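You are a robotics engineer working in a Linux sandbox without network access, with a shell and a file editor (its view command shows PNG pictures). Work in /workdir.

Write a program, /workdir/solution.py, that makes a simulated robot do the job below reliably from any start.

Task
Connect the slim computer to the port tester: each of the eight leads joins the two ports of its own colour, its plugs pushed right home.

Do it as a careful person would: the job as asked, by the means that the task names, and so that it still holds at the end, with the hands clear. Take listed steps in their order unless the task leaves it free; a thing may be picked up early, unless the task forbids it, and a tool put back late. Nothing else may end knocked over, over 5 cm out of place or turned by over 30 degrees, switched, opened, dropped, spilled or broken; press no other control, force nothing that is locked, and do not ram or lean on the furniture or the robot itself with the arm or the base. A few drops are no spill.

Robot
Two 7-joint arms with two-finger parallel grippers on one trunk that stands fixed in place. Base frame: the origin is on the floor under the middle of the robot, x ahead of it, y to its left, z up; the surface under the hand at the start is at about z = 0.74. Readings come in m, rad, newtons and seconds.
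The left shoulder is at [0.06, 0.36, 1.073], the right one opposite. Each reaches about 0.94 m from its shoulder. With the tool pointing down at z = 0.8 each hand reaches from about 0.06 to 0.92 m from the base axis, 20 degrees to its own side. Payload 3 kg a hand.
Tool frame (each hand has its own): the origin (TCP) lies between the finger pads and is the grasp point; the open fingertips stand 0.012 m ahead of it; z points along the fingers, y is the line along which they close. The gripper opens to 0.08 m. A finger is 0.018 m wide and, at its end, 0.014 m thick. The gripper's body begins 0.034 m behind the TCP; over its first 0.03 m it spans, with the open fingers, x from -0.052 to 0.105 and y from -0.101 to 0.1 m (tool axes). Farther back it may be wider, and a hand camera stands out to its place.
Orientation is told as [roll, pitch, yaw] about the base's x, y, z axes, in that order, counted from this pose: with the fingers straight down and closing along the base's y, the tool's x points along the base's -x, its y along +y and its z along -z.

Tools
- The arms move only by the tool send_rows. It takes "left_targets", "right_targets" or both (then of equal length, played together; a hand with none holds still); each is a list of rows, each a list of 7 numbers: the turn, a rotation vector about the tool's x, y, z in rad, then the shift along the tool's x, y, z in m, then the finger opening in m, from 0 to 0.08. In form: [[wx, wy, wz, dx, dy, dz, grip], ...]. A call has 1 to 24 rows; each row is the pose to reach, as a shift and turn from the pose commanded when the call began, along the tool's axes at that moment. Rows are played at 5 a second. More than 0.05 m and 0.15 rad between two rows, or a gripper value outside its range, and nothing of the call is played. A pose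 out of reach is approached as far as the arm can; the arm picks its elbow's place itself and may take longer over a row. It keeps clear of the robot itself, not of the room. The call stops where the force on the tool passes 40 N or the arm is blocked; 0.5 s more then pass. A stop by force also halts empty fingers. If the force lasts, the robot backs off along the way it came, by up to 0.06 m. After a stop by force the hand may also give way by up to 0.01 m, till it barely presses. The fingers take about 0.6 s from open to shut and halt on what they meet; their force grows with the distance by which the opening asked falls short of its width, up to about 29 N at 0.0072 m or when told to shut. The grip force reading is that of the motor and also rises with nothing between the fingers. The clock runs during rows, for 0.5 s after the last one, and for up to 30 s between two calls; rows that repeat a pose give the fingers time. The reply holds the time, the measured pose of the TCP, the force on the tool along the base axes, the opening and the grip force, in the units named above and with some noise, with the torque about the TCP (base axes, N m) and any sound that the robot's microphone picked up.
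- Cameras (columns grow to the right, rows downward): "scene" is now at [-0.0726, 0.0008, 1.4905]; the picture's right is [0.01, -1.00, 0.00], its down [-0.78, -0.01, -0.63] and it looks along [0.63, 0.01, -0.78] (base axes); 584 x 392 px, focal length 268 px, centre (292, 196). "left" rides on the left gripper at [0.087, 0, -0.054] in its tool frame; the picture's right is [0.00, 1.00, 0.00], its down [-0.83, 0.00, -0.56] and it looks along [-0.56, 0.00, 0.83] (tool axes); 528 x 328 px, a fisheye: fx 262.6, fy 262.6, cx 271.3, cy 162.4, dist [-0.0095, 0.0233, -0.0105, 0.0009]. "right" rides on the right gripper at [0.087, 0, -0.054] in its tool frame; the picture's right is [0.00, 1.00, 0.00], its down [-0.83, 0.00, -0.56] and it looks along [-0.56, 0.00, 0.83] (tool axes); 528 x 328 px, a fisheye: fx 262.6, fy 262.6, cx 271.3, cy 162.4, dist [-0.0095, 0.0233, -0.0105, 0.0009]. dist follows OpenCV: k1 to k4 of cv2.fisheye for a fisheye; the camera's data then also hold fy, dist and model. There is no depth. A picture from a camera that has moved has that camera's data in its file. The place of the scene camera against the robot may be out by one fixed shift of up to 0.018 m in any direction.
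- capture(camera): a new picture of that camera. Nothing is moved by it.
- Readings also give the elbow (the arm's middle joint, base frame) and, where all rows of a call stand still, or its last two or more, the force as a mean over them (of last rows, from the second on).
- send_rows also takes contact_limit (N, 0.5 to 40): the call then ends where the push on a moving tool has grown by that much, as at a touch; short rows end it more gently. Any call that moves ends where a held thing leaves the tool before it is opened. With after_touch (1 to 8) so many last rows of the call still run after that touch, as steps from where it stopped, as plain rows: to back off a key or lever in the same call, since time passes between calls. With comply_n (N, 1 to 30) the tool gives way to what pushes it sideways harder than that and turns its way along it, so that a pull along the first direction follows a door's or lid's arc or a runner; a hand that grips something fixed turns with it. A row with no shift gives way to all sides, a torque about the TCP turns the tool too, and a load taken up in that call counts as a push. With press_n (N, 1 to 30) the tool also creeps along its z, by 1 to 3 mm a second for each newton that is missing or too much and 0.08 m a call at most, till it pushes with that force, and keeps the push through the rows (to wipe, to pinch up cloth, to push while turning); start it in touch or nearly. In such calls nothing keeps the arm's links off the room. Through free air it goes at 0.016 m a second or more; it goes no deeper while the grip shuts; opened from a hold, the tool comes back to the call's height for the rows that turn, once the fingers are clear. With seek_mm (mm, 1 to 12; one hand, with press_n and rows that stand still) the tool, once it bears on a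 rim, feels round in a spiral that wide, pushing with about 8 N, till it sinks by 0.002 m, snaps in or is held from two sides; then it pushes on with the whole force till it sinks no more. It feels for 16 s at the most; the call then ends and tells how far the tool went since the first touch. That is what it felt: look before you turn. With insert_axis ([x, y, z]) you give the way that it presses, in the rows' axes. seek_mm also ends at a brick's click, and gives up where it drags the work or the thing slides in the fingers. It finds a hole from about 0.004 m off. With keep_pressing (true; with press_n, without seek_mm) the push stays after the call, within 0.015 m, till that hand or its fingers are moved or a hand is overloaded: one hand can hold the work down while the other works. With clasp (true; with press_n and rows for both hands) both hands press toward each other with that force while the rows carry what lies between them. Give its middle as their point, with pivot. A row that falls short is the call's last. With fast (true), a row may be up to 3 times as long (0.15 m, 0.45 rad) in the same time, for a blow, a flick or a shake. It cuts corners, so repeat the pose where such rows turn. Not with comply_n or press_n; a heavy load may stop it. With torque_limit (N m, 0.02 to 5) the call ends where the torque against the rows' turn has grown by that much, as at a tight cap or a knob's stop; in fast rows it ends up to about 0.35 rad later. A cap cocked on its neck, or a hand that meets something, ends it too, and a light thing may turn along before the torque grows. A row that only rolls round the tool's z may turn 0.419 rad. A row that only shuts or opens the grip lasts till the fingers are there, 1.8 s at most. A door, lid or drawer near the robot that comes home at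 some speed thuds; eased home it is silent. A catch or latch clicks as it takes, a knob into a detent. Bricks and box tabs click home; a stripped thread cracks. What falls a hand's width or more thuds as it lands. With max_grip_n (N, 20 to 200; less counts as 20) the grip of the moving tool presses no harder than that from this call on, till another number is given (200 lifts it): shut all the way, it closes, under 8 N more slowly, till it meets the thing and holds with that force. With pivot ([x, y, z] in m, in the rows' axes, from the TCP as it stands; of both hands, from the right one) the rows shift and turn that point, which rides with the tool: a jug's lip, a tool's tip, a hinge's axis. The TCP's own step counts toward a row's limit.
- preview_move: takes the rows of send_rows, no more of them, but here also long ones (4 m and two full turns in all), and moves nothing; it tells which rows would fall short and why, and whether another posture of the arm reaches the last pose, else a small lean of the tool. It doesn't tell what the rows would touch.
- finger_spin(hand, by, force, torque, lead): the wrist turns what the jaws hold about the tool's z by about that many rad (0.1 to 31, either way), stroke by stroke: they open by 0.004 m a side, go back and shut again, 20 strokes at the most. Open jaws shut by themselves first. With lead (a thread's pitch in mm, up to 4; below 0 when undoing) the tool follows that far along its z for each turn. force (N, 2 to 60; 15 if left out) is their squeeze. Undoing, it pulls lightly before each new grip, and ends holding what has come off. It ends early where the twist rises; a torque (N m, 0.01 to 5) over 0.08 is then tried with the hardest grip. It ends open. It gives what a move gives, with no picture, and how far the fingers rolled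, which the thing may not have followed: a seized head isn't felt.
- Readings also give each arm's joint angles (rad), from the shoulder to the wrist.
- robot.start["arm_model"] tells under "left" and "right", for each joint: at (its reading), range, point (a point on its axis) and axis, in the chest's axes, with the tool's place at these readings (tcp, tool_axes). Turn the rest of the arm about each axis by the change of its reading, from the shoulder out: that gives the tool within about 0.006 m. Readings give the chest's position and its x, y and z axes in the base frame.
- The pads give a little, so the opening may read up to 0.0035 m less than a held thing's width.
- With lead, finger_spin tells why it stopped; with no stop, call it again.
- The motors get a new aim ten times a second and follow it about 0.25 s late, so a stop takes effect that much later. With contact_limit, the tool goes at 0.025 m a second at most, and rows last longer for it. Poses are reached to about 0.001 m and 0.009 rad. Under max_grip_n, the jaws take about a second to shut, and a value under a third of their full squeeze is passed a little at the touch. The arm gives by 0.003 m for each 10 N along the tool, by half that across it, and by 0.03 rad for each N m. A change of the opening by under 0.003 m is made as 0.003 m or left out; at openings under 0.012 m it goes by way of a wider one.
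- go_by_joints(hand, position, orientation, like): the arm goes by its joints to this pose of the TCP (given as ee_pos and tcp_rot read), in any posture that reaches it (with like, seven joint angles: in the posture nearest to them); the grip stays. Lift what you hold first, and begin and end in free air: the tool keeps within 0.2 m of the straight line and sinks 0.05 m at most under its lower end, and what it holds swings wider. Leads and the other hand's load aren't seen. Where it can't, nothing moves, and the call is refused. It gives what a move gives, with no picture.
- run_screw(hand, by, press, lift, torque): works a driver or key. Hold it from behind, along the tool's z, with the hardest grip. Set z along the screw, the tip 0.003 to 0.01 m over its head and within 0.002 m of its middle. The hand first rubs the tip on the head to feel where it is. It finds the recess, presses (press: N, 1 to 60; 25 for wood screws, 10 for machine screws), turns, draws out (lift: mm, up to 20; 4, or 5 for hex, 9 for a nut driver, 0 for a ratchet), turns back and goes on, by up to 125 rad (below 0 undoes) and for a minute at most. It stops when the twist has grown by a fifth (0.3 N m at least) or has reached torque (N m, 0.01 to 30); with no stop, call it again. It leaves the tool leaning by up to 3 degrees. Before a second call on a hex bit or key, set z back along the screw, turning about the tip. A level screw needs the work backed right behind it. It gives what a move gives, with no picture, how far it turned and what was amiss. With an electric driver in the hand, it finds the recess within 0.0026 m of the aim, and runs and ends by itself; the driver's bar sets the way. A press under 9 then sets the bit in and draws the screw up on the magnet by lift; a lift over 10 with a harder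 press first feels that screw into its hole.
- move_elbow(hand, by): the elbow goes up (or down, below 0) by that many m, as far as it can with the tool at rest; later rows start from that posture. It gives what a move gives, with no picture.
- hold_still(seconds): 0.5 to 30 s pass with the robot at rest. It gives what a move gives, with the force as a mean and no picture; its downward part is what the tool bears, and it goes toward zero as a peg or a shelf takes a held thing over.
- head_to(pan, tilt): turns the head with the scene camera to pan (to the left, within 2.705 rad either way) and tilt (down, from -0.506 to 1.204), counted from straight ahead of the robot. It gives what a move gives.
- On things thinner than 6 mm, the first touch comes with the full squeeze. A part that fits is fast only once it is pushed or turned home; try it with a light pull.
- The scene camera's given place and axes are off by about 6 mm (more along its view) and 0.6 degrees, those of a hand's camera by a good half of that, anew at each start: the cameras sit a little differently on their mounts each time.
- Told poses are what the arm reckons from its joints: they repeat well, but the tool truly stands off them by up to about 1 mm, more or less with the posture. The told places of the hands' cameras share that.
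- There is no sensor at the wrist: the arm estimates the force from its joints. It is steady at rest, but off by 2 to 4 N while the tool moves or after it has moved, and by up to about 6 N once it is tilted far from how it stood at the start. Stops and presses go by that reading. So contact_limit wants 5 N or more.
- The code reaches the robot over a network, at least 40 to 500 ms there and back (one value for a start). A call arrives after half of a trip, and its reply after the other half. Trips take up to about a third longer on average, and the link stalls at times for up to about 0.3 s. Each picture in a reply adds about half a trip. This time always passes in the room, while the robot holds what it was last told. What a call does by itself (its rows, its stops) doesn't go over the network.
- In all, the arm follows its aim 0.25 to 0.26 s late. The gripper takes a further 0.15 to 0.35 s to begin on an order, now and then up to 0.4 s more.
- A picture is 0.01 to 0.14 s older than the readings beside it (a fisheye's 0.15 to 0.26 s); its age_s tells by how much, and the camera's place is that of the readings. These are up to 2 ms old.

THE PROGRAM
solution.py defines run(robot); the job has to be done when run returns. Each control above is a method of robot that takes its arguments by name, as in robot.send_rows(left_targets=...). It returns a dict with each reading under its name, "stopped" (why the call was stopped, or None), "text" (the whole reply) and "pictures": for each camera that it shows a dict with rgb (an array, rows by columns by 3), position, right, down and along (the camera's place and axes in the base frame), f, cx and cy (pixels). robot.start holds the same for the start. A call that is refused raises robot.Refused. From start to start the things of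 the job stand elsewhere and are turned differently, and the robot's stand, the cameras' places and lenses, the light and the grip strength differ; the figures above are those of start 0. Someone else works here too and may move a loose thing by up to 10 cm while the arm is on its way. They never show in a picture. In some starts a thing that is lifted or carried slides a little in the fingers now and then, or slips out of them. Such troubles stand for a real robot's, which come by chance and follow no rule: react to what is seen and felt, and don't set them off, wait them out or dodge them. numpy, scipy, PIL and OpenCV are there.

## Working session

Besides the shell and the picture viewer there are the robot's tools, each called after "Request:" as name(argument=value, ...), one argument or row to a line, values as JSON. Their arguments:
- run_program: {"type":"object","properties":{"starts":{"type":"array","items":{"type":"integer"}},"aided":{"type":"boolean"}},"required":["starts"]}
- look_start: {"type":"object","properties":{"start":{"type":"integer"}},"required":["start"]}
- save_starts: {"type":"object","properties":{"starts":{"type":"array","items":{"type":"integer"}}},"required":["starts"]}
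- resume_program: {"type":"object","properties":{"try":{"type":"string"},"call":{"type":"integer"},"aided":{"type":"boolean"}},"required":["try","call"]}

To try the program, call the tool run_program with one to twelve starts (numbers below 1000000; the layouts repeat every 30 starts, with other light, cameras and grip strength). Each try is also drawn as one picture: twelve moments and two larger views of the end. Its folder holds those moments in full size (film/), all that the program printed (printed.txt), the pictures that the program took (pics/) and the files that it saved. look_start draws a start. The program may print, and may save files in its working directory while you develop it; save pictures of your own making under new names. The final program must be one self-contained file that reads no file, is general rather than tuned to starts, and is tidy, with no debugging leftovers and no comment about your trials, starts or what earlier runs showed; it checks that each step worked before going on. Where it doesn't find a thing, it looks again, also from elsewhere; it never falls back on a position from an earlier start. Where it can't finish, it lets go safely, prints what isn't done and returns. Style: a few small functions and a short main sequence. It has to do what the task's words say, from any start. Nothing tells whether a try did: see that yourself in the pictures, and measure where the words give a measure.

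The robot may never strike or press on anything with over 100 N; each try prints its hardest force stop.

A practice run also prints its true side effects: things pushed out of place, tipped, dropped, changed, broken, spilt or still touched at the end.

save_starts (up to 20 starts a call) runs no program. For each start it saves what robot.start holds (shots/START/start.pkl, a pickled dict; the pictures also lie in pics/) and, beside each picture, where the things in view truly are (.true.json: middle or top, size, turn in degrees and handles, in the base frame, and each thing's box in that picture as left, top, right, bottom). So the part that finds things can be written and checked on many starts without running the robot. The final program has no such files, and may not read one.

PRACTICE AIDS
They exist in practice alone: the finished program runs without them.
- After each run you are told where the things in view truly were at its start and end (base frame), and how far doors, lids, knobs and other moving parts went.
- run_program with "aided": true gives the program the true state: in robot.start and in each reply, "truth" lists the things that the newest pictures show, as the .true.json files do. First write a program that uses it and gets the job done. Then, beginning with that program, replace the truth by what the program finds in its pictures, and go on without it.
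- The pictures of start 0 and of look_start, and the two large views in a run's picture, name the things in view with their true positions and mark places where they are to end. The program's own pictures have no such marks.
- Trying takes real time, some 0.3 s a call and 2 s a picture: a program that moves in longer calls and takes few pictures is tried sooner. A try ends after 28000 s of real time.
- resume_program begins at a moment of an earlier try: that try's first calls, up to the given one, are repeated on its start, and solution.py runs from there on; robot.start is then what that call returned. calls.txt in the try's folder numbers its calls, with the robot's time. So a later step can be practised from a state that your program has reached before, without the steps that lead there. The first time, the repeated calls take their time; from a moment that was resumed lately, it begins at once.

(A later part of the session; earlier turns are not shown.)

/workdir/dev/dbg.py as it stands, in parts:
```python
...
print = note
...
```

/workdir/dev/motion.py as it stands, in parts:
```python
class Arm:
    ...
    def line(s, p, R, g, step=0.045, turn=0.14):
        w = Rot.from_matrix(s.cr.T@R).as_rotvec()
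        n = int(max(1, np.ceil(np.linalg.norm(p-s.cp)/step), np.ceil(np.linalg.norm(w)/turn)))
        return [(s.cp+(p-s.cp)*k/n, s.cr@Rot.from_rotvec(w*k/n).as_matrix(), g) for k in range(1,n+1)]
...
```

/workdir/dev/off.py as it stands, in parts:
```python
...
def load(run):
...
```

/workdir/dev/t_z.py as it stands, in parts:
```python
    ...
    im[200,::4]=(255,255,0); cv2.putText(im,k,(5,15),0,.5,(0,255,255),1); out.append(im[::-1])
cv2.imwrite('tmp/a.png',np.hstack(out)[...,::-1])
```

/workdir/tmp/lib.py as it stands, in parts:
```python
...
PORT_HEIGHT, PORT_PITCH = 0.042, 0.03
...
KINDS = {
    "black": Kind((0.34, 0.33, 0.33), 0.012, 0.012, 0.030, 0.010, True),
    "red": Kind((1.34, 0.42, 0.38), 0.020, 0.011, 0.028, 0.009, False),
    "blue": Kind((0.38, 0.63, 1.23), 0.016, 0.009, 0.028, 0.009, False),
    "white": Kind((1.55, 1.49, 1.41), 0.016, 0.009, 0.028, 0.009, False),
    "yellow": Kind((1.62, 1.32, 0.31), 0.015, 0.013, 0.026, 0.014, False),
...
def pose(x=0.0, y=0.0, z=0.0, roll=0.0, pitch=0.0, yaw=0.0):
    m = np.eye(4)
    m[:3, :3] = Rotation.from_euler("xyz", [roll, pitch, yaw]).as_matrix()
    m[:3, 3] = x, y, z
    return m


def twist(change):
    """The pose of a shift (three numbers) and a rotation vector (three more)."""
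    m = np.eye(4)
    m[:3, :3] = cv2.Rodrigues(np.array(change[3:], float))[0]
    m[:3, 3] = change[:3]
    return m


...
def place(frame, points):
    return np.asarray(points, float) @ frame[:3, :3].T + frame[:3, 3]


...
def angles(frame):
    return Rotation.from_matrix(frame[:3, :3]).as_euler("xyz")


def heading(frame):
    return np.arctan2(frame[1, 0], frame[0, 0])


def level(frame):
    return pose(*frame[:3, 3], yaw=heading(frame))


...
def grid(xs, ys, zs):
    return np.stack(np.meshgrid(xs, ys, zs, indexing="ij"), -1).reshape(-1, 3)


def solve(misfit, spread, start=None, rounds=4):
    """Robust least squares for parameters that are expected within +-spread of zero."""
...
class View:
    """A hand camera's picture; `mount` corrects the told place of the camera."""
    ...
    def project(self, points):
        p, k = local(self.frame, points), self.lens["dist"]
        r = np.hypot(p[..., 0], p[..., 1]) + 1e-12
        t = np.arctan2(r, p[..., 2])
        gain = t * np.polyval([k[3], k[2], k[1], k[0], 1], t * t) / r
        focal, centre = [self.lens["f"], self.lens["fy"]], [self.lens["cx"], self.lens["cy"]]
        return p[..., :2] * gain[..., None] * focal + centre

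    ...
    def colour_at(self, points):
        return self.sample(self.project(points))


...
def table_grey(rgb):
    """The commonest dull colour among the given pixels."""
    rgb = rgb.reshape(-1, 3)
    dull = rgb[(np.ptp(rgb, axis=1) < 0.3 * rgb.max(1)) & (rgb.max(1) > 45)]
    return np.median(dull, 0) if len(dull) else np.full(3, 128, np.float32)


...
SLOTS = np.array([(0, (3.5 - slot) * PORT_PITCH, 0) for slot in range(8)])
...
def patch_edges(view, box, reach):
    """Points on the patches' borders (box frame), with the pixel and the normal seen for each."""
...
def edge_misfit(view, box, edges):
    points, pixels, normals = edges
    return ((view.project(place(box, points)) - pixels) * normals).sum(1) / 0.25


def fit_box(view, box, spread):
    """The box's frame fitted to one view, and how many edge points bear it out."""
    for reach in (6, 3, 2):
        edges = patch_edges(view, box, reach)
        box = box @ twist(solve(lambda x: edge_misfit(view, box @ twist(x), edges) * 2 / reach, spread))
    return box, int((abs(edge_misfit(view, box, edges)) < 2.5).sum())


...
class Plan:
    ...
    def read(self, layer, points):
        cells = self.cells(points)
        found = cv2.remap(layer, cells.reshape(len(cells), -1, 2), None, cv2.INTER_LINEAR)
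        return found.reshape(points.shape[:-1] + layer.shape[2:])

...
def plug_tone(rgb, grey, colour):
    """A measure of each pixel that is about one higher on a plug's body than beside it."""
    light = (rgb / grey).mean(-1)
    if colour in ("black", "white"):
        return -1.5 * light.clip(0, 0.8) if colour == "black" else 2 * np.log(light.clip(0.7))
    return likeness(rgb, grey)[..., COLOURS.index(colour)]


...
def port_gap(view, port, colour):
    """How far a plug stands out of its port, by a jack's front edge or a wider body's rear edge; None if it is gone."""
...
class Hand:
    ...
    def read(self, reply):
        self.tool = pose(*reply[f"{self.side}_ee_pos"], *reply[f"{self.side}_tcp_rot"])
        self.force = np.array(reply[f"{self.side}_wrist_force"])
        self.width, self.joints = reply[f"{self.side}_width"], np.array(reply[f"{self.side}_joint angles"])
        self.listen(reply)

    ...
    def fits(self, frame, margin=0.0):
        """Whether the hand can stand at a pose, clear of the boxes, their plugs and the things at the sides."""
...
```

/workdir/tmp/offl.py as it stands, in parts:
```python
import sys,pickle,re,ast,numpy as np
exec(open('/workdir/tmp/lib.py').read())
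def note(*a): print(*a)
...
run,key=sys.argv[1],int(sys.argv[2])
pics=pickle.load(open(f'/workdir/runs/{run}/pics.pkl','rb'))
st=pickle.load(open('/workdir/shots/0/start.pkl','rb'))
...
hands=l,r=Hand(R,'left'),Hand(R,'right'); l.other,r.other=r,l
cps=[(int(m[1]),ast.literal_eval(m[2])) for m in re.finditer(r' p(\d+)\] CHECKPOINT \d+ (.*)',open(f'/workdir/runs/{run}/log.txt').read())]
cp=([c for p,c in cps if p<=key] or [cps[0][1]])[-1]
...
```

```bash
cd /workdir; cat > tmp/seats.py <<'EOF'
import sys,pickle,re,ast,glob,numpy as np
exec(open('/workdir/tmp/lib.py').read())
def note(*a): pass
out=[]
for run in sorted(glob.glob('/workdir/runs/04[2-5]_start*')):
    try: log=open(run+'/log.txt').read()
    except Exception: continue
    seats=re.findall(r' p(\d+)\] +seat (\w+) (\w+) (\S+)',log)
    if not seats: continue
    try: pics=pickle.load(open(run+'/pics.pkl','rb'))
    except Exception: continue
    cps=[(int(m[1]),ast.literal_eval(m[2])) for m in re.finditer(r' p(\d+)\] CHECKPOINT \d+ (.*)',log)]
    for p,side,colour,gap in seats:
        p=int(p); c=[c for q,c in cps if q<=p]
        if not c: continue
        m,b,o,home=c[-1][side=='right']
        pic=pics[str(p-1)]
        view=View(pic,np.array(m)); box=pose(*b)
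        # hand stood at level(port) @ pose(0,-out*.045,.08)
        o_=1 if side=='left' else -1
        tool=pose(*pic['tcp'],*pic['rot']); lp=tool@np.linalg.inv(pose(0,-o_*0.045,0.08,yaw=-o_*np.pi/2))
        slot=SLOTS[o.index(colour)]
        lb=level(lp)@pose(*-slot); a=angles(box); box=pose(lb[0,3],lb[1,3],box[2,3],a[0],a[1],heading(lb))
        box=fit_box(view,box,[3e-3,1e-3,1e-3,1e-3,1e-3,0.02])[0]
        out.append((run[-12:],p,side,colour,gap,{k:v for k,v in pic.items() if k!='truth'},m,box@pose(*slot)))
pickle.dump(out,open('/workdir/tmp/seats.pkl','wb')); print(len(out))
EOF
python3 tmp/seats.py
```

```text
621
```

```bash
cd /workdir; cat > tmp/seats2.py <<'EOF'
import sys,pickle,numpy as np
exec(open('/workdir/tmp/lib.py').read())
def note(*a): pass
D=pickle.load(open('/workdir/tmp/seats.pkl','rb'))
def both(view,port,colour):
    kind, outs = KINDS[colour], np.arange(-0.003, 0.012, 0.0002)
    grey = table_grey(view.colour_at(place(port, grid(np.linspace(-0.1, -0.01, 10), np.linspace(-0.05, 0.05, 10), [-PORT_HEIGHT]))))
    across, top = np.linspace(-1, 1, 11) * (kind.width / 2 - 0.001), [kind.height / 2 - 0.002]
    rgb = view.colour_at(place(port, grid(-outs, across, top))).reshape(len(outs), -1, 3)
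    f=outs[gaussian_filter1d(plug_tone(rgb, grey, colour).mean(1), 2, order=1, mode="nearest").argmax()]
    rgb = view.colour_at(place(port, grid(-outs-kind.body, across, top))).reshape(len(outs), -1, 3)
    r=outs[gaussian_filter1d(plug_tone(rgb, grey, colour).mean(1), 2, order=1, mode="nearest").argmin()]
    return f,r
rows=[];tiles=[]
for run,p,side,colour,gap,pic,m,port in D:
    if KINDS[colour].width>0.011: continue
    v=View(pic,np.array(m)); f,r=both(v,port,colour); rows.append((f,r))
    if f>0.0013 or r>0.0015 or r<-0.002:
        print(run,p,side,colour,gap,round(f*1e3,1),round(r*1e3,1))
        im=np.uint8(np.clip(v.colour_at(place(port,grid(np.arange(0.012,-0.05,-0.0002),np.arange(0.02,-0.02,-0.0002),[0.003]))),0,255)).reshape(310,200,3).copy()
        for x in (0,-0.026): cv2.line(im,(0,int((0.012-x)/0.0002)),(30,int((0.012-x)/0.0002)),(0,255,255),1)
        cv2.putText(im,f"{run[-3:]} p{p} {f*1e3:.1f} {r*1e3:.1f}",(2,300),0,.45,(255,255,255),1); tiles.append(im)
rows=np.array(rows)*1e3
print(len(rows),np.percentile(rows,[1,5,25,50,75,95,99],axis=0))
tiles=tiles[:24]
while len(tiles)%8: tiles.append(tiles[0]*0)
cv2.imwrite('tmp/a.png',np.vstack([np.hstack(tiles[i:i+8]) for i in range(0,len(tiles),8)])[...,::-1])
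EOF
python3 tmp/seats2.py
```

```text
/042_start12 150 left green 0.4 0.6 10.0Traceback (most recent call last):
  File "/workdir/tmp/seats2.py", line 20, in <module>
    im=np.uint8(np.clip(v.colour_at(place(port,grid(np.arange(0.012,-0.05,-0.0002),np.arange(0.02,-0.02,-0.0002),[0.003]))),0,255)).reshape(310,200,3).copy()
                        ~~~~~~~~~~~^^^^^^^^^^^^^^^^^^^^^^^^^^^^^^^^^^^^^^^^^^^^^^^^^^^^^^^^^^^^^^^^^^^^^^^^^^^^^^^^^^^^^^^^
  File "<string>", line 147, in colour_at
  File "<string>", line 144, in sample
cv2.error: OpenCV(4.12.0) /io/opencv/modules/imgproc/src/imgwarp.cpp:1713: error: (-215:Assertion failed) dst.cols < SHRT_MAX && dst.rows < SHRT_MAX && src.cols < SHRT_MAX && src.rows < SHRT_MAX in function 'remap'
```

```bash
cd /workdir; sed -i 's/grid(np.arange(0.012,-0.05,-0.0002),np.arange(0.02,-0.02,-0.0002),\[0.003\]))),0,255)).reshape(310,200,3)/grid(np.linspace(0.012,-0.05,310),np.linspace(0.02,-0.02,200),[0.003])).reshape(310,200,3)),0,255))/' tmp/seats2.py; python3 tmp/seats2.py
```

```text
/042_start12 150 left green 0.4 0.6 10.0
/042_start12 151 left pink 2.2 0.4 9.6
/042_start12 152 left orange 3.2 0.6 9.4
/042_start12 157 right pink 0.4 0.6 10.0
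/042_start12 159 right orange 0.2 0.2 9.6
/042_start12 160 right green 0.6 0.6 10.4
/042_start12 170 left green 0.4 0.6 9.8
/042_start12 171 left pink 0.2 0.4 9.4
/042_start12 172 left orange 3.2 0.4 9.6
/042_start12 177 right pink 0.0 0.0 10.0
/042_start12 180 right green 0.2 0.4 10.2
/042_start12 190 left green 2.6 0.6 10.0
/042_start12 191 left pink 2.0 0.4 9.4
/042_start12 192 left orange 2.4 0.6 9.6
/042_start12 197 right pink 0.4 0.4 10.0
/042_start12 199 right orange 0.4 0.2 9.6
/042_start12 200 right green 1.0 0.8 10.4
/042_start12 210 left green 0.2 0.6 9.8
/042_start12 211 left pink 2.0 0.4 9.0
/042_start12 212 left orange 2.6 0.6 9.2
/042_start12 217 right pink 0.4 0.6 9.8
/042_start12 219 right orange 0.6 0.4 9.8
/042_start12 220 right green 0.8 0.8 10.4
/042_start13 128 left green 0.4 0.4 9.2
/042_start13 129 left pink 0.2 0.2 9.4
/042_start13 130 left orange 0.6 0.8 9.6
/042_start13 135 right pink 0.6 0.8 9.6
/042_start13 137 right orange 0.2 0.2 9.6
/042_start13 138 right green 0.8 1.0 9.6
/042_start14 314 left green 0.0 0.0 9.0
/042_start14 315 left pink -0.4 -0.4 9.6
/042_start14 316 left orange 0.0 0.0 9.8
/042_start14 321 right pink 0.0 0.2 9.8
/042_start14 323 right orange -0.2 0.0 9.8
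/042_start14 324 right green 0.4 0.4 10.2
/042_start15 146 left green -0.4 -0.2 9.8
/042_start15 147 left pink -0.8 -0.6 9.6
/042_start15 152 right pink 0.6 0.6 9.6
/042_start15 154 right green 0.8 0.8 9.6
/042_start15 168 left green -0.2 0.0 10.0
/042_start15 169 left pink -0.6 -0.4 9.6
/042_start15 174 right pink 0.6 0.6 9.8
/042_start15 176 right green 0.6 0.6 9.0
/042_start16 210 left pink -1.4 -3.0 -3.0
/042_start16 211 left orange -1.2 -3.0 -3.0
/042_start16 216 right pink 0.8 0.8 9.6
/042_start16 218 right orange None 0.0 -3.0
/042_start16 265 left pink -1.6 -3.0 -3.0
/042_start16 266 left orange -1.4 -3.0 -3.0
/042_start16 271 right pink 1.0 1.0 10.4
/042_start16 272 right orange None -0.4 -3.0
/042_start16 387 left pink 4.6 -3.0 -3.0
/042_start16 388 left orange -1.8 -3.0 -3.0
/042_start16 393 right pink 0.8 0.8 10.8
/042_start16 394 right orange 0.4 0.6 10.2
/042_start17 268 left green 0.0 0.0 9.0
/042_start17 269 left pink -0.2 -0.2 9.2
/042_start17 270 left orange 0.0 0.8 9.8
/042_start17 275 right pink 0.4 0.4 9.2
/042_start17 277 right orange 0.2 0.2 9.2
/042_start17 278 right green 0.6 0.6 9.6
/042_start18 134 left green 0.0 0.2 9.2
/042_start18 135 left pink -0.2 -0.2 9.6
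/042_start18 136 left orange 0.0 0.0 9.2
/042_start18 141 right pink 0.2 0.2 9.6
/042_start18 143 right orange -0.2 -0.2 9.8
/042_start18 144 right green 0.4 0.4 9.0
/042_start19 178 left green -0.2 0.0 9.6
/042_start19 179 left pink -0.6 -0.4 9.4
/042_start19 180 left orange -0.8 -0.4 9.4
/042_start19 185 right pink 0.0 0.0 10.0
/042_start19 187 right orange 0.0 0.0 9.6
/042_start19 188 right green 0.4 0.4 9.4
/042_start19 198 left green -0.2 -0.2 9.0
/042_start19 199 left pink -0.6 -0.4 9.4
/042_start19 200 left orange -0.2 -0.2 9.4
/042_start19 205 right pink 0.0 0.0 10.0
/042_start19 207 right orange -0.2 -0.2 9.6
/042_start19 208 right green 0.2 0.4 9.4
044_start181 130 left green 0.8 0.8 9.4
044_start181 131 left pink 0.4 0.4 9.4
044_start181 132 left orange 2.0 0.8 10.0
044_start181 137 right pink 0.6 0.6 9.2
044_start181 140 right green 0.8 0.8 9.4
044_start181 150 left green 0.8 0.6 9.4
044_start181 151 left pink 0.4 0.4 9.6
044_start181 152 left orange 2.4 4.2 4.4
044_start181 157 right pink 0.6 0.6 10.0
044_start181 159 right orange 0.2 0.4 10.0
044_start181 160 right green 0.8 0.8 9.6
044_start181 170 left green 0.8 4.4 4.4
044_start181 171 left pink 0.4 0.4 9.6
044_start181 172 left orange 0.8 4.2 4.0
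044_start181 177 right pink 0.6 0.6 9.6
044_start181 179 right orange -0.2 0.2 9.8
044_start181 180 right green 0.8 0.8 9.4
044_start183 144 left green -1.4 -2.0 5.4
044_start183 145 left pink -1.6 -2.8 8.0
044_start183 146 left orange -1.8 -2.0 9.8
044_start183 151 right pink -0.6 -0.6 10.2
044_start183 153 right orange -1.4 -1.4 10.0
044_start183 154 right green -0.6 -0.6 9.8
044_start188 155 left green 0.4 0.4 9.6
044_start188 156 left pink 0.0 -2.8 6.2
044_start188 157 left orange 0.4 -0.8 8.4
044_start188 162 right pink 0.0 0.0 10.2
044_start188 164 right orange -1.0 -1.0 9.4
044_start188 165 right green -0.2 -0.2 10.0
044_start189 122 left green 0.2 0.2 9.8
044_start189 123 left pink 0.0 0.0 9.8
044_start189 124 left orange 0.4 1.8 10.8
044_start189 129 right pink -0.2 -0.2 9.8
044_start189 131 right orange -0.8 -0.8 10.0
044_start189 132 right green 0.2 0.0 9.6
/044_start42 246 left green 0.0 0.0 10.0
/044_start42 247 left pink -0.8 -0.8 9.8
/044_start42 248 left orange -0.6 -0.4 9.6
/044_start42 253 right pink 0.4 0.4 9.6
/044_start42 255 right orange -0.4 -0.4 9.6
/044_start42 256 right green 0.6 0.6 9.6
/044_start44 118 left green -0.2 -0.4 9.4
/044_start44 119 left pink -1.0 -1.2 9.2
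/044_start44 120 left orange -0.6 -2.0 8.4
/044_start44 125 right pink 0.6 0.6 9.8
/044_start44 127 right orange -0.2 -0.2 9.4
/044_start44 128 right green 0.4 0.4 9.2
/044_start45 144 left green 0.6 0.6 9.6
/044_start45 145 left pink 0.2 0.0 9.8
/044_start45 146 left orange 0.2 0.2 9.8
/044_start45 151 right pink -0.4 -0.4 10.2
/044_start45 153 right orange -1.2 -1.2 9.8
/044_start45 154 right green -0.4 -0.4 9.8
/044_start46 242 left pink -1.8 2.0 4.8
/044_start46 243 left orange -1.8 8.2 6.8
/044_start46 248 right pink 1.0 1.0 9.8
/044_start46 250 right orange 0.6 0.6 9.8
/044_start47 166 right orange 0.0 0.0 9.0
/044_start47 249 right orange -0.6 -0.6 9.2
/044_start47 387 left green 0.6 0.4 9.4
/044_start47 388 left pink 0.2 0.2 9.6
/044_start47 389 left orange 1.6 6.6 7.0
/044_start47 393 right pink 0.0 0.0 10.0
/044_start47 395 right orange -0.2 0.0 9.8
/044_start47 396 right green 0.4 0.4 9.8
/045_start20 135 left orange 0.8 2.0 11.2
/045_start20 139 right orange 0.4 0.4 9.2
/045_start21 195 left green -0.4 -0.4 9.4
/045_start21 196 left pink -0.8 -0.8 9.2
/045_start21 197 left orange -0.4 -0.4 9.8
/045_start21 202 right pink -0.8 -0.8 9.8
/045_start21 204 right orange -1.4 -1.6 9.8
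/045_start21 205 right green -0.6 -0.6 9.8
045_start211 170 left green 0.6 0.6 8.8
045_start211 171 left pink 0.4 0.4 9.0
045_start211 172 left orange 0.6 0.6 9.6
045_start211 177 right pink 0.4 0.4 9.4
045_start211 179 right orange -0.4 -0.4 9.4
045_start211 180 right green 0.6 0.6 9.8
045_start213 143 left green 0.2 0.2 10.0
045_start213 144 left pink 0.0 1.8 11.0
045_start213 145 left orange -0.8 6.4 8.0
045_start213 150 right pink 0.2 0.4 9.6
045_start213 152 right orange -0.4 -0.4 9.6
045_start213 153 right green 0.6 0.6 10.0
045_start222 134 left green -0.6 -0.6 9.6
045_start222 135 left pink -0.6 -0.6 9.6
045_start222 136 left orange -0.6 -0.6 9.8
045_start222 141 right pink -0.2 -0.2 9.8
045_start222 143 right orange -0.6 -0.8 9.4
045_start222 144 right green 0.4 0.2 9.6
045_start226 221 left green -1.2 2.8 4.6
045_start226 222 left pink -1.8 5.4 8.4
045_start226 223 left orange -1.8 9.4 11.4
045_start226 228 right pink 0.6 0.6 9.4
045_start226 230 right orange 0.0 0.0 9.6
045_start226 231 right green 0.6 0.6 9.6
045_start227 202 left green 0.8 0.8 9.2
045_start227 203 left pink 0.8 0.8 10.4
045_start227 204 left orange 1.8 2.2 11.2
045_start227 210 right pink -0.4 -0.4 9.8
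045_start227 212 right orange -1.2 -1.2 9.8
045_start227 213 right green -0.2 -0.2 9.8
045_start227 222 left green 0.8 0.8 9.4
045_start227 223 left pink 0.8 0.8 10.2
045_start227 224 left orange 0.6 4.2 4.4
045_start227 229 right pink -0.6 -0.6 10.0
045_start227 231 right orange -1.0 -1.0 9.8
045_start227 232 right green -0.4 -0.4 9.6
/045_start23 147 left green 0.8 0.8 9.8
/045_start23 148 left pink 0.4 0.4 9.8
/045_start23 149 left orange 2.6 2.2 11.2
/045_start23 154 right pink 0.2 0.2 9.8
/045_start23 156 right orange -0.4 -0.4 9.8
/045_start23 157 right green 0.2 0.0 9.4
/045_start23 167 left green 1.2 1.0 9.8
/045_start23 168 left pink 0.6 0.6 9.8
/045_start23 169 left orange 4.8 1.0 9.8
/045_start23 174 right pink 0.0 0.0 9.8
/045_start23 176 right orange -0.2 -0.2 9.8
/045_start23 177 right green 0.2 0.2 9.4
/045_start23 187 left green 1.2 1.0 9.6
/045_start23 188 left pink 4.2 0.8 10.0
/045_start23 194 right pink 0.2 0.2 9.8
/045_start23 196 right orange -0.6 -0.6 10.0
/045_start23 197 right green 0.4 0.2 9.6
/045_start23 207 left green 1.0 0.8 9.8
/045_start23 208 left pink 0.6 0.6 9.6
/045_start23 209 left orange 2.6 1.0 9.8
/045_start23 214 right pink 0.2 0.2 10.0
/045_start23 216 right orange -0.8 -0.8 9.8
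/045_start23 217 right green 0.2 0.2 9.6
/045_start24 138 left green -0.2 -0.2 9.4
/045_start24 139 left pink -0.6 -0.6 9.4
/045_start24 140 left orange -0.2 -0.4 9.2
/045_start24 145 right pink -0.4 -0.4 10.0
/045_start24 147 right orange -1.4 -1.4 10.4
/045_start24 148 right green -0.6 -0.6 10.0
/045_start25 167 left green 0.2 0.2 9.8
/045_start25 168 left pink 0.0 0.0 9.6
/045_start25 169 left orange 0.4 0.4 9.8
/045_start25 174 right pink 0.6 0.4 9.8
/045_start25 176 right orange 0.0 0.0 10.2
/045_start25 177 right green 0.8 0.6 10.2
226 [[-3.   -3.  ]
 [-1.55  4.1 ]
 [-0.4   9.4 ]
 [ 0.2   9.6 ]
 [ 0.6   9.8 ]
 [ 2.15 10.4 ]
 [ 6.55 11.2 ]]
```

View /workdir/tmp/a.png

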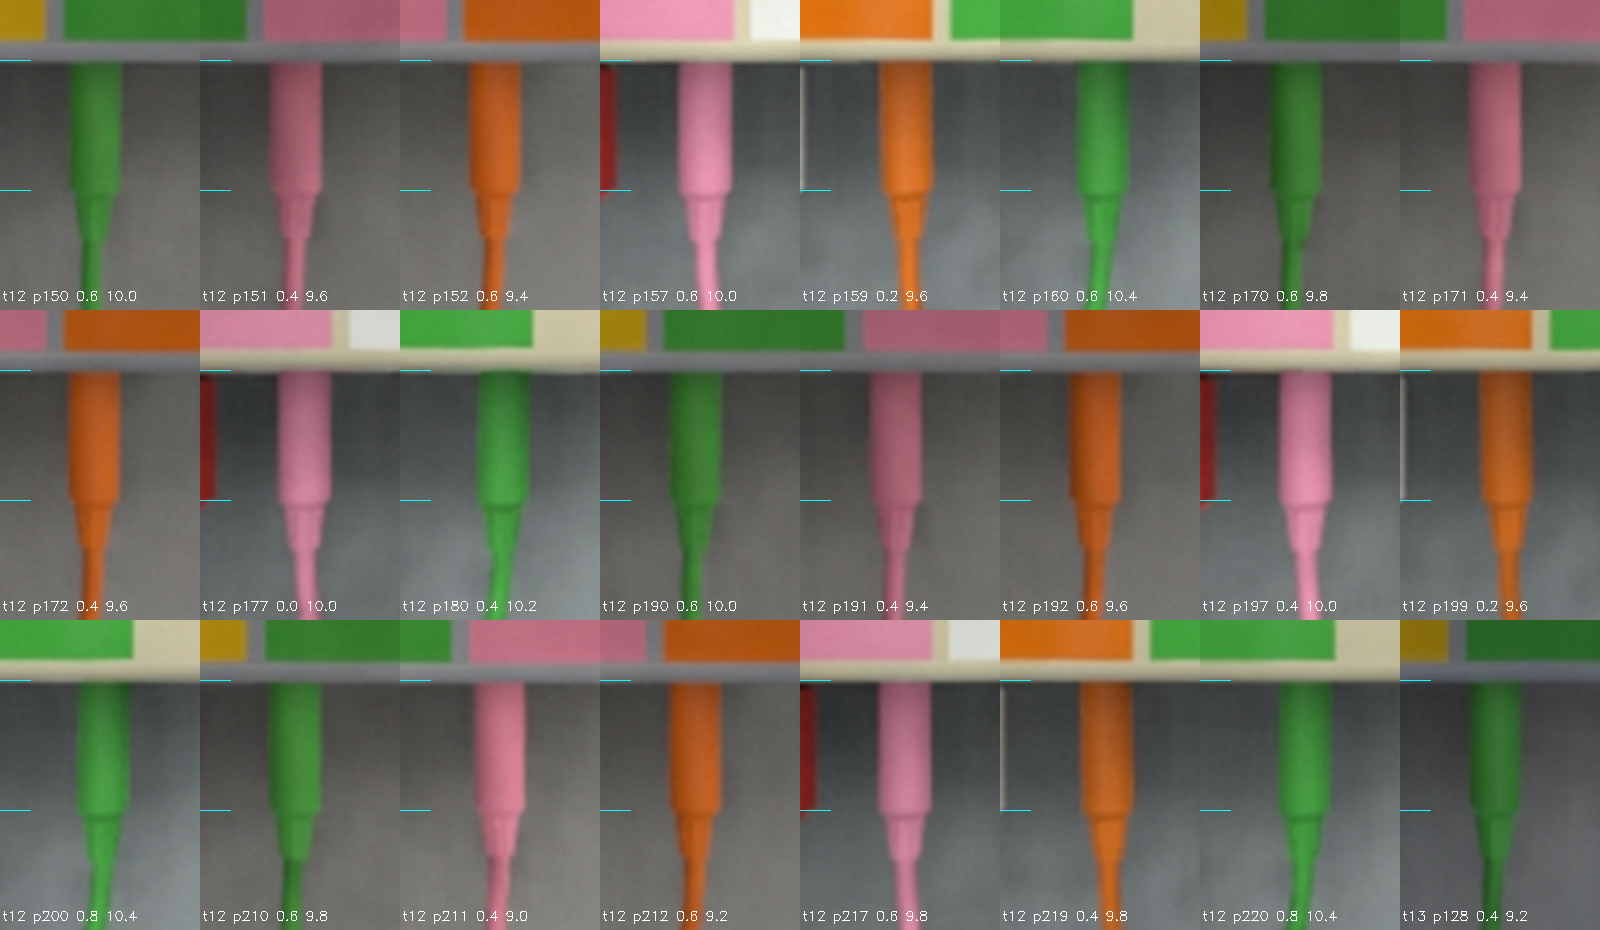

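```bash
cd /workdir; cat > tmp/seats3.py <<'EOF'
import sys,pickle,numpy as np
exec(open('/workdir/tmp/lib.py').read())
def note(*a): pass
D=pickle.load(open('/workdir/tmp/seats.pkl','rb'))
want=[('start23',149),('start213',145),('start226',223),('start227',224),('start46',243),('start23',169)]
T=[]
for run,p,side,colour,gap,pic,m,port in D:
    if any(run.endswith(r) and p==q for r,q in want):
        v=View(pic,np.array(m)); im=cv2.resize(np.uint8(v.rgb),None,fx=1.5,fy=1.5)
        box=port@pose(*-SLOTS[7]); pts,pix,nor=patch_edges(v,box,3)
        for u in pix: cv2.circle(im,tuple(np.int32(u*1.5+.25)),1,(0,255,255),-1)
        for u in v.project(place(port,[(0,0,0.003),(-0.026,0,0.003)])): cv2.circle(im,tuple(np.int32(u*1.5)),2,(255,0,255),-1)
        cv2.putText(im,f"{run} p{p} {gap}",(2,20),0,.6,(255,255,255),1); T.append(im)
cv2.imwrite('tmp/a.png',np.vstack([np.hstack(T[i:i+2]) for i in range(0,6,2)])[...,::-1])
EOF
python3 tmp/seats3.py
```

```text
(no output)
```

View /workdir/tmp/a.png

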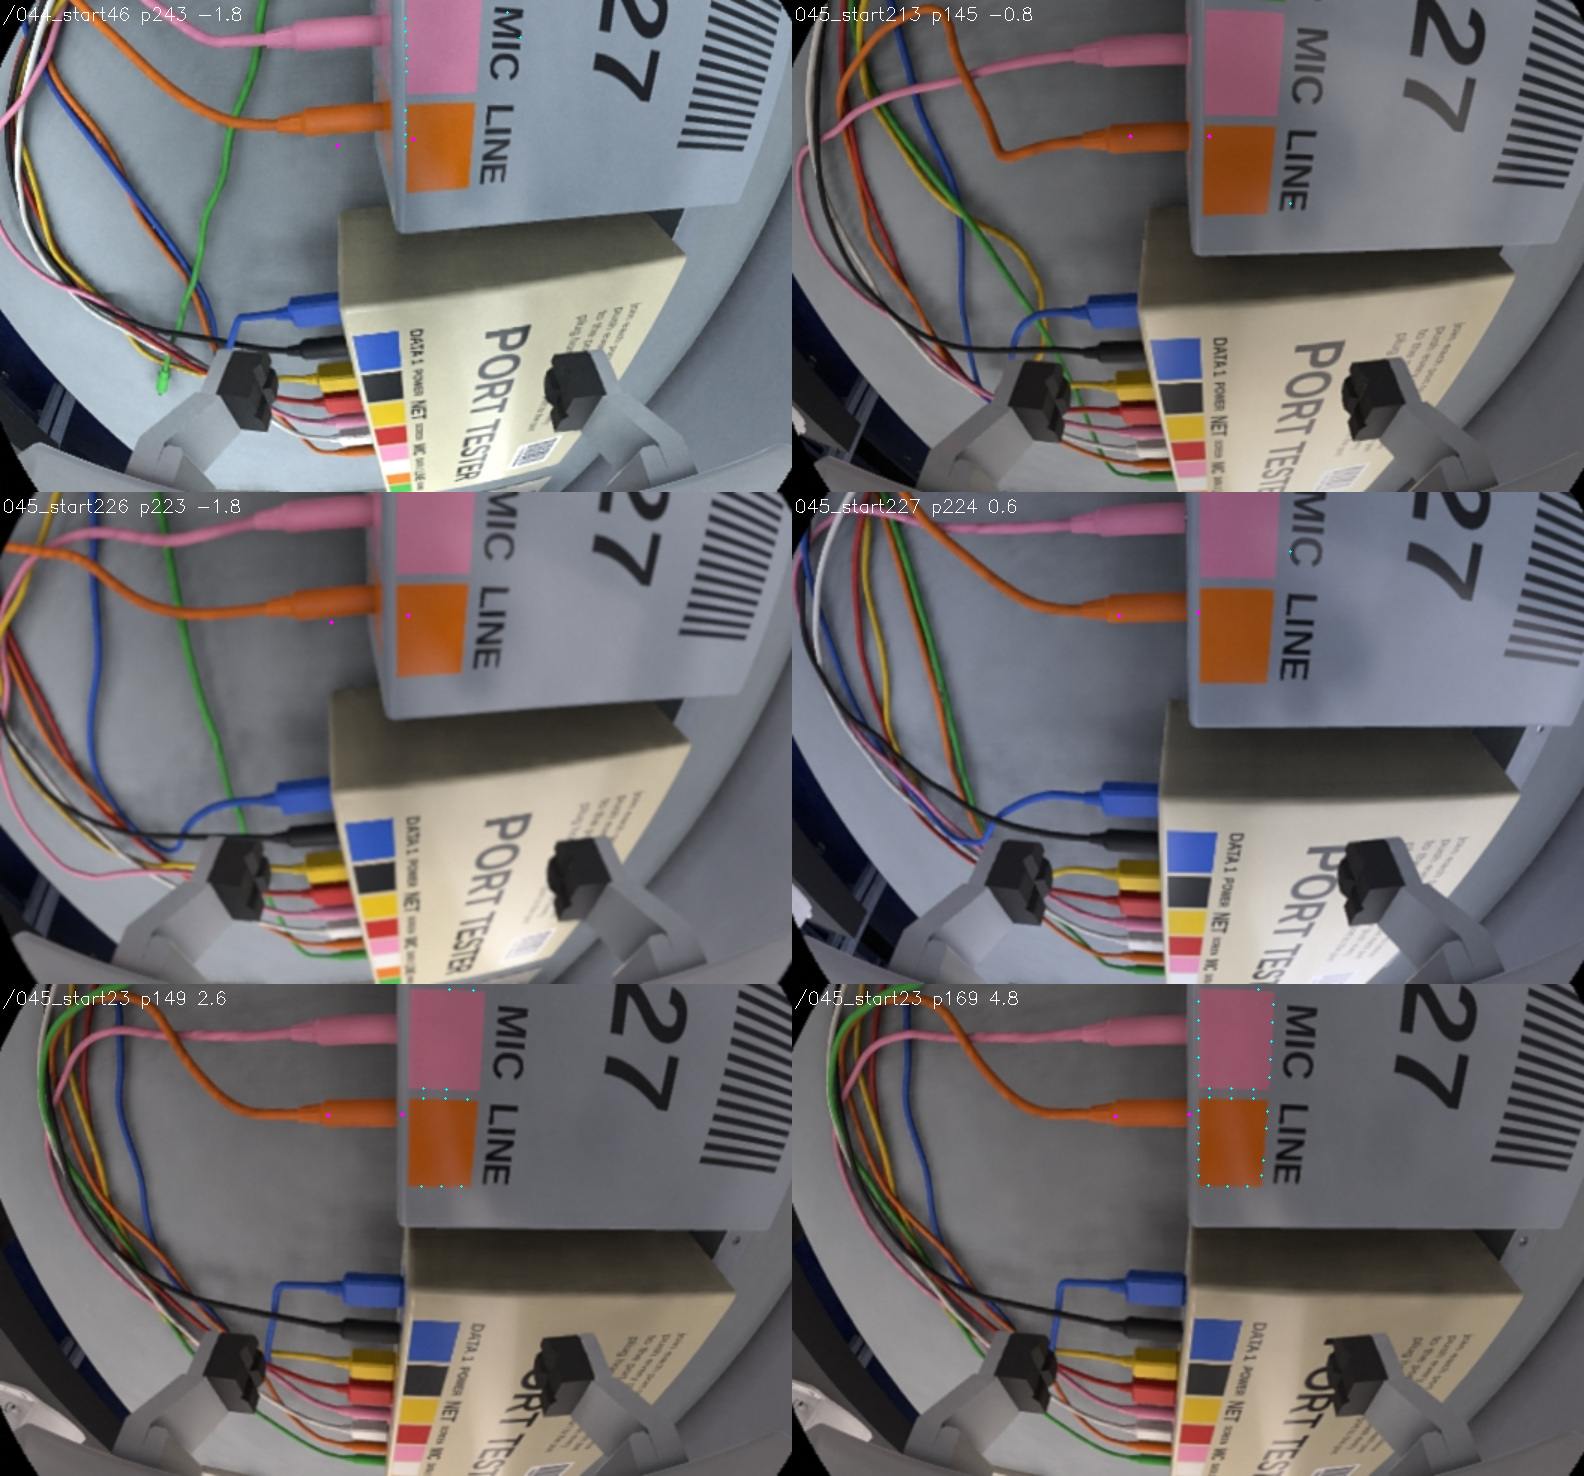

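```bash
cd /workdir; python3 - <<'EOF'
s=open('tmp/seats.py').read()
a=s.index("        # hand stood"); b=s.index("        out.append")
s=s[:a]+"        slot=SLOTS[o.index(colour)]\n        fits=[fit_box(view,box@pose(ah),[3e-3,1e-3,1e-3,1e-3,1e-3,0.02]) for ah in (0,-0.003,0.003,-0.006,0.006)]\n        box,sup=max(fits,key=lambda f:f[1])\n"+s[b:].replace("box@pose(*slot)))","box@pose(*slot),sup,fits[0][1]))")
open('tmp/seats.py','w').write(s)
EOF
python3 tmp/seats.py; cat > tmp/seats2.py <<'EOF'
import sys,pickle,numpy as np
exec(open('/workdir/tmp/lib.py').read())
def note(*a): pass
D=pickle.load(open('/workdir/tmp/seats.pkl','rb'))
def rear(view,port,colour,extra):
    kind, outs = KINDS[colour], np.arange(-0.003, 0.012, 0.0002)
    grey = table_grey(view.colour_at(place(port, grid(np.linspace(-0.1, -0.01, 10), np.linspace(-0.05, 0.05, 10), [-PORT_HEIGHT]))))
    side=np.linspace(0.003,kind.width/2+extra,8)
    across, top = np.r_[-side,side], [kind.height / 2 - 0.002 if not kind.round else 0.001]
    rgb = view.colour_at(place(port, grid(-outs-kind.body, across, top))).reshape(len(outs), -1, 3)
    return outs[gaussian_filter1d(plug_tone(rgb, grey, colour).mean(1), 2, order=1, mode="nearest").argmin()]
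rows={};tiles=[]
for run,p,side,colour,gap,pic,m,port,sup,s0 in D:
    v=View(pic,np.array(m)); old=port_gap(v,port,colour)
    if old is None: continue
    r=rear(v,port,colour,0.0005); rows.setdefault(colour,[]).append((old,r))
    if r>0.0013 or r<-0.0015 or old>0.0015:
        print(run,p,side,colour,gap,round(old*1e3,1),round(r*1e3,1),sup,s0)
        im=np.uint8(np.clip(v.colour_at(place(port,grid(np.linspace(0.012,-0.05,310),np.linspace(0.02,-0.02,200),[0.003])).reshape(310,200,3)),0,255)).copy()
        for x in (0,-KINDS[colour].body): cv2.line(im,(0,int((0.012-x)/0.0002)),(30,int((0.012-x)/0.0002)),(0,255,255),1)
        cv2.putText(im,f"{run[-3:]} p{p} {old*1e3:.1f} {r*1e3:.1f}",(2,300),0,.45,(255,255,255),1); tiles.append(im)
for c,r in rows.items(): print(c,len(r),(np.percentile(np.array(r)*1e3,[0,5,50,95,100],axis=0).T.round(1)).tolist())
tiles=tiles[:32]
while len(tiles)%8: tiles.append(tiles[0]*0)
cv2.imwrite('tmp/a.png',np.vstack([np.hstack(tiles[i:i+8]) for i in range(0,len(tiles),8)])[...,::-1])
EOF
python3 tmp/seats2.py
```

```text
621
/042_start12 157 right pink 0.4 0.6 1.4 56 56
/042_start12 180 right green 0.2 0.4 1.4 75 75
/042_start12 190 left green 2.6 0.8 1.4 17 12
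/042_start12 192 left orange 2.4 4.6 5.2 7 3
/042_start12 197 right pink 0.4 0.4 1.4 63 63
/042_start12 220 right green 0.8 0.8 1.4 69 69
/042_start15 168 left green -0.2 -0.2 1.4 29 29
/042_start16 210 left pink -1.4 -1.6 2.4 56 56
/042_start16 211 left orange -1.2 -1.2 11.0 40 38
/042_start16 213 right black 7.2 7.2 9.2 44 38
/042_start16 265 left pink -1.6 -1.6 2.2 42 42
/042_start16 266 left orange -1.4 -1.4 11.2 45 45
/042_start16 271 right pink 1.0 1.0 1.8 72 72
/042_start16 387 left pink 4.6 4.8 1.8 37 34
/042_start16 388 left orange -1.8 -1.8 11.0 37 37
/042_start16 393 right pink 0.8 0.8 2.0 77 77
/042_start16 394 right orange 0.4 0.6 1.6 86 86
/044_start44 119 left pink -1.0 -1.0 1.4 18 18
/044_start44 125 right pink 0.6 0.6 1.4 66 66
/044_start45 151 right pink -0.4 -0.4 1.4 73 71
/044_start47 389 left orange 1.6 1.6 2.4 27 27
/045_start20 133 left blue 3.6 3.6 3.6 62 62
/045_start20 138 right yellow 3.0 3.0 -2.8 48 48
/045_start21 202 right pink -0.8 -0.8 1.4 68 68
045_start211 171 left pink 0.4 0.2 5.6 23 23
045_start213 145 left orange -0.8 -0.8 11.0 13 12
045_start226 221 left green -1.2 -1.2 5.6 30 30
045_start227 199 left blue 3.6 3.6 10.0 71 71
045_start227 203 left pink 0.8 0.8 1.6 27 27
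045_start227 204 left orange 1.8 4.4 5.0 11 9
045_start227 223 left pink 0.8 0.8 1.8 27 27
045_start227 224 left orange 0.6 4.2 4.8 9 6
/045_start23 167 left green 1.2 1.2 1.4 26 26
/045_start23 169 left orange 4.8 1.0 1.6 10 4
/045_start23 187 left green 1.2 1.0 10.4 19 1
/045_start23 188 left pink 4.2 0.8 10.8 17 0
/045_start23 189 left orange 4.6 0.4 10.4 3 0
/045_start23 207 left green 1.0 1.0 11.2 29 0
/045_start23 208 left pink 0.6 0.4 10.2 17 1
/045_start23 209 left orange 2.6 -1.8 7.6 2 0
/045_start24 148 right green -0.6 -0.6 1.4 78 78
black 77 [[-0.8, -0.4, -0.2, 0.0, 7.2], [-1.4, -1.2, -0.2, 0.0, 9.2]]
red 76 [[-0.4, 0.0, 0.4, 1.0, 1.4], [-0.4, 0.0, 0.4, 0.9, 1.2]]
blue 82 [[-0.2, 0.0, 0.2, 0.8, 3.6], [-0.2, 0.0, 0.2, 0.6, 10.0]]
white 70 [[-0.8, -0.8, 0.0, 0.4, 0.4], [-0.6, -0.3, 0.0, 0.4, 0.4]]
yellow 80 [[-0.2, -0.2, 0.2, 0.8, 3.0], [-2.8, -0.2, 0.2, 0.6, 0.8]]
green 70 [[-1.4, -0.6, 0.4, 0.9, 1.2], [0.6, 0.7, 1.0, 1.4, 11.2]]
pink 78 [[-1.8, -1.4, 0.2, 0.8, 4.8], [0.6, 0.8, 1.0, 2.2, 10.8]]
orange 76 [[-1.8, -1.6, 0.0, 1.2, 4.6], [0.2, 0.6, 1.0, 10.6, 11.2]]
```

View /workdir/tmp/a.png

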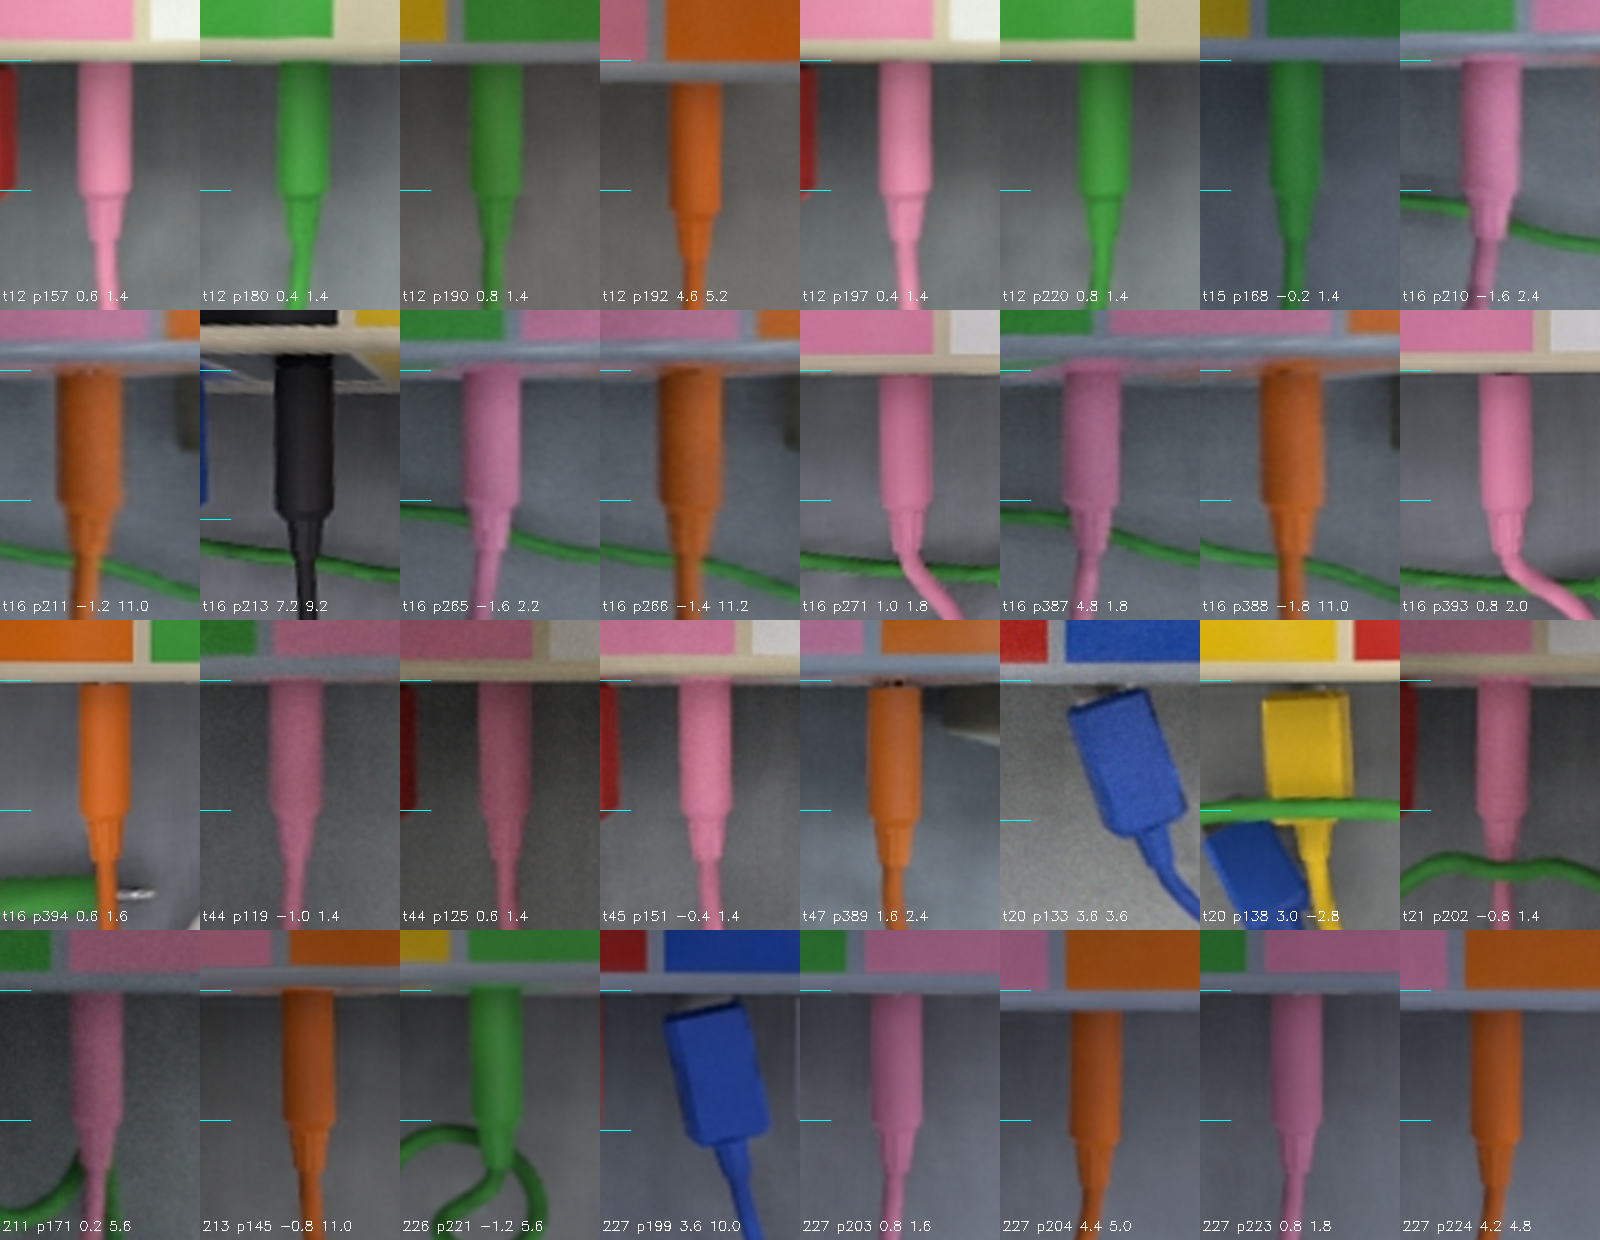

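```bash
cd /workdir; cat > tmp/seats4.py <<'EOF'
import sys,pickle,re,ast,numpy as np
exec(open('/workdir/tmp/lib.py').read())
def note(*a): pass
np.set_printoptions(precision=4,suppress=True,linewidth=170)
for run,p in (('045_start227',224),('045_start23',189)):
    log=open(f'runs/{run}/log.txt').read(); pics=pickle.load(open(f'runs/{run}/pics.pkl','rb'))
    cps=[(int(m[1]),ast.literal_eval(m[2])) for m in re.finditer(r' p(\d+)\] CHECKPOINT \d+ (.*)',log)]
    m,b,o,home=[c for q,c in cps if q<=p][-1][0]
    pic=pics[str(p-1)]; v=View(pic,np.array(m)); box=pose(*b); print(b,pic['dist'],pic['tcp'],pic['rot'])
    for reach in (6,3,2):
        e=patch_edges(v,box,reach); r=edge_misfit(v,box,e)*.25
        print(reach,len(r)); 
        if reach==6: print(np.c_[e[0],e[1],e[2],r])
        x=solve(lambda x: edge_misfit(v, box @ twist(x), e) * 2 / reach, [3e-3,1e-3,1e-3,1e-3,1e-3,0.02]); print(x); box=box@twist(x)
EOF
python3 tmp/seats4.py
```

```text
[0.765392, 0.125115, 0.781716, 0.001195, -0.0029, 0.009362] [-0.0095  0.0233 -0.0105  0.0009] [0.7664, -0.0257, 0.8598] [0.016, -0.007, -1.56]
6 8
[[  0.0062  -0.0886   0.0301 281.8746  56.5865  -0.0066   1.       0.2512]
 [  0.0122  -0.0886   0.0301 297.9407  56.7923  -0.0227   0.9997   0.2594]
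 [  0.0182  -0.0886   0.0301 313.7935  57.0936  -0.0385   0.9993   0.4219]
 [  0.0062  -0.0914   0.0301 281.7888  63.7064   0.0054  -1.      -0.2613]
 [  0.0182  -0.0914   0.0301 313.3988  64.3187   0.035   -0.9994  -0.2485]
 [  0.0062  -0.1186   0.0301 280.8247 126.9788   0.0055   1.       0.4873]
 [  0.0122  -0.1186   0.0301 295.0806 127.0489   0.0006   1.       0.3685]
 [  0.0182  -0.1186   0.0301 309.174  127.2415  -0.0043   1.       0.1966]]
[-0.      0.0001 -0.0001  0.     -0.     -0.0002]
3 8
[-0.     -0.     -0.0001  0.     -0.     -0.0018]
2 6
[-0.     -0.0001 -0.0001  0.     -0.      0.0014]
[0.656738, 0.27363, 0.781108, -0.002648, 0.001269, 0.057342] [-0.0095  0.0233 -0.0105  0.0009] [0.6768, 0.1213, 0.8612] [-0.003, 0.005, -1.473]
6 0
[]
[0. 0. 0. 0. 0. 0.]
3 0
[0. 0. 0. 0. 0. 0.]
2 0
[0. 0. 0. 0. 0. 0.]
```

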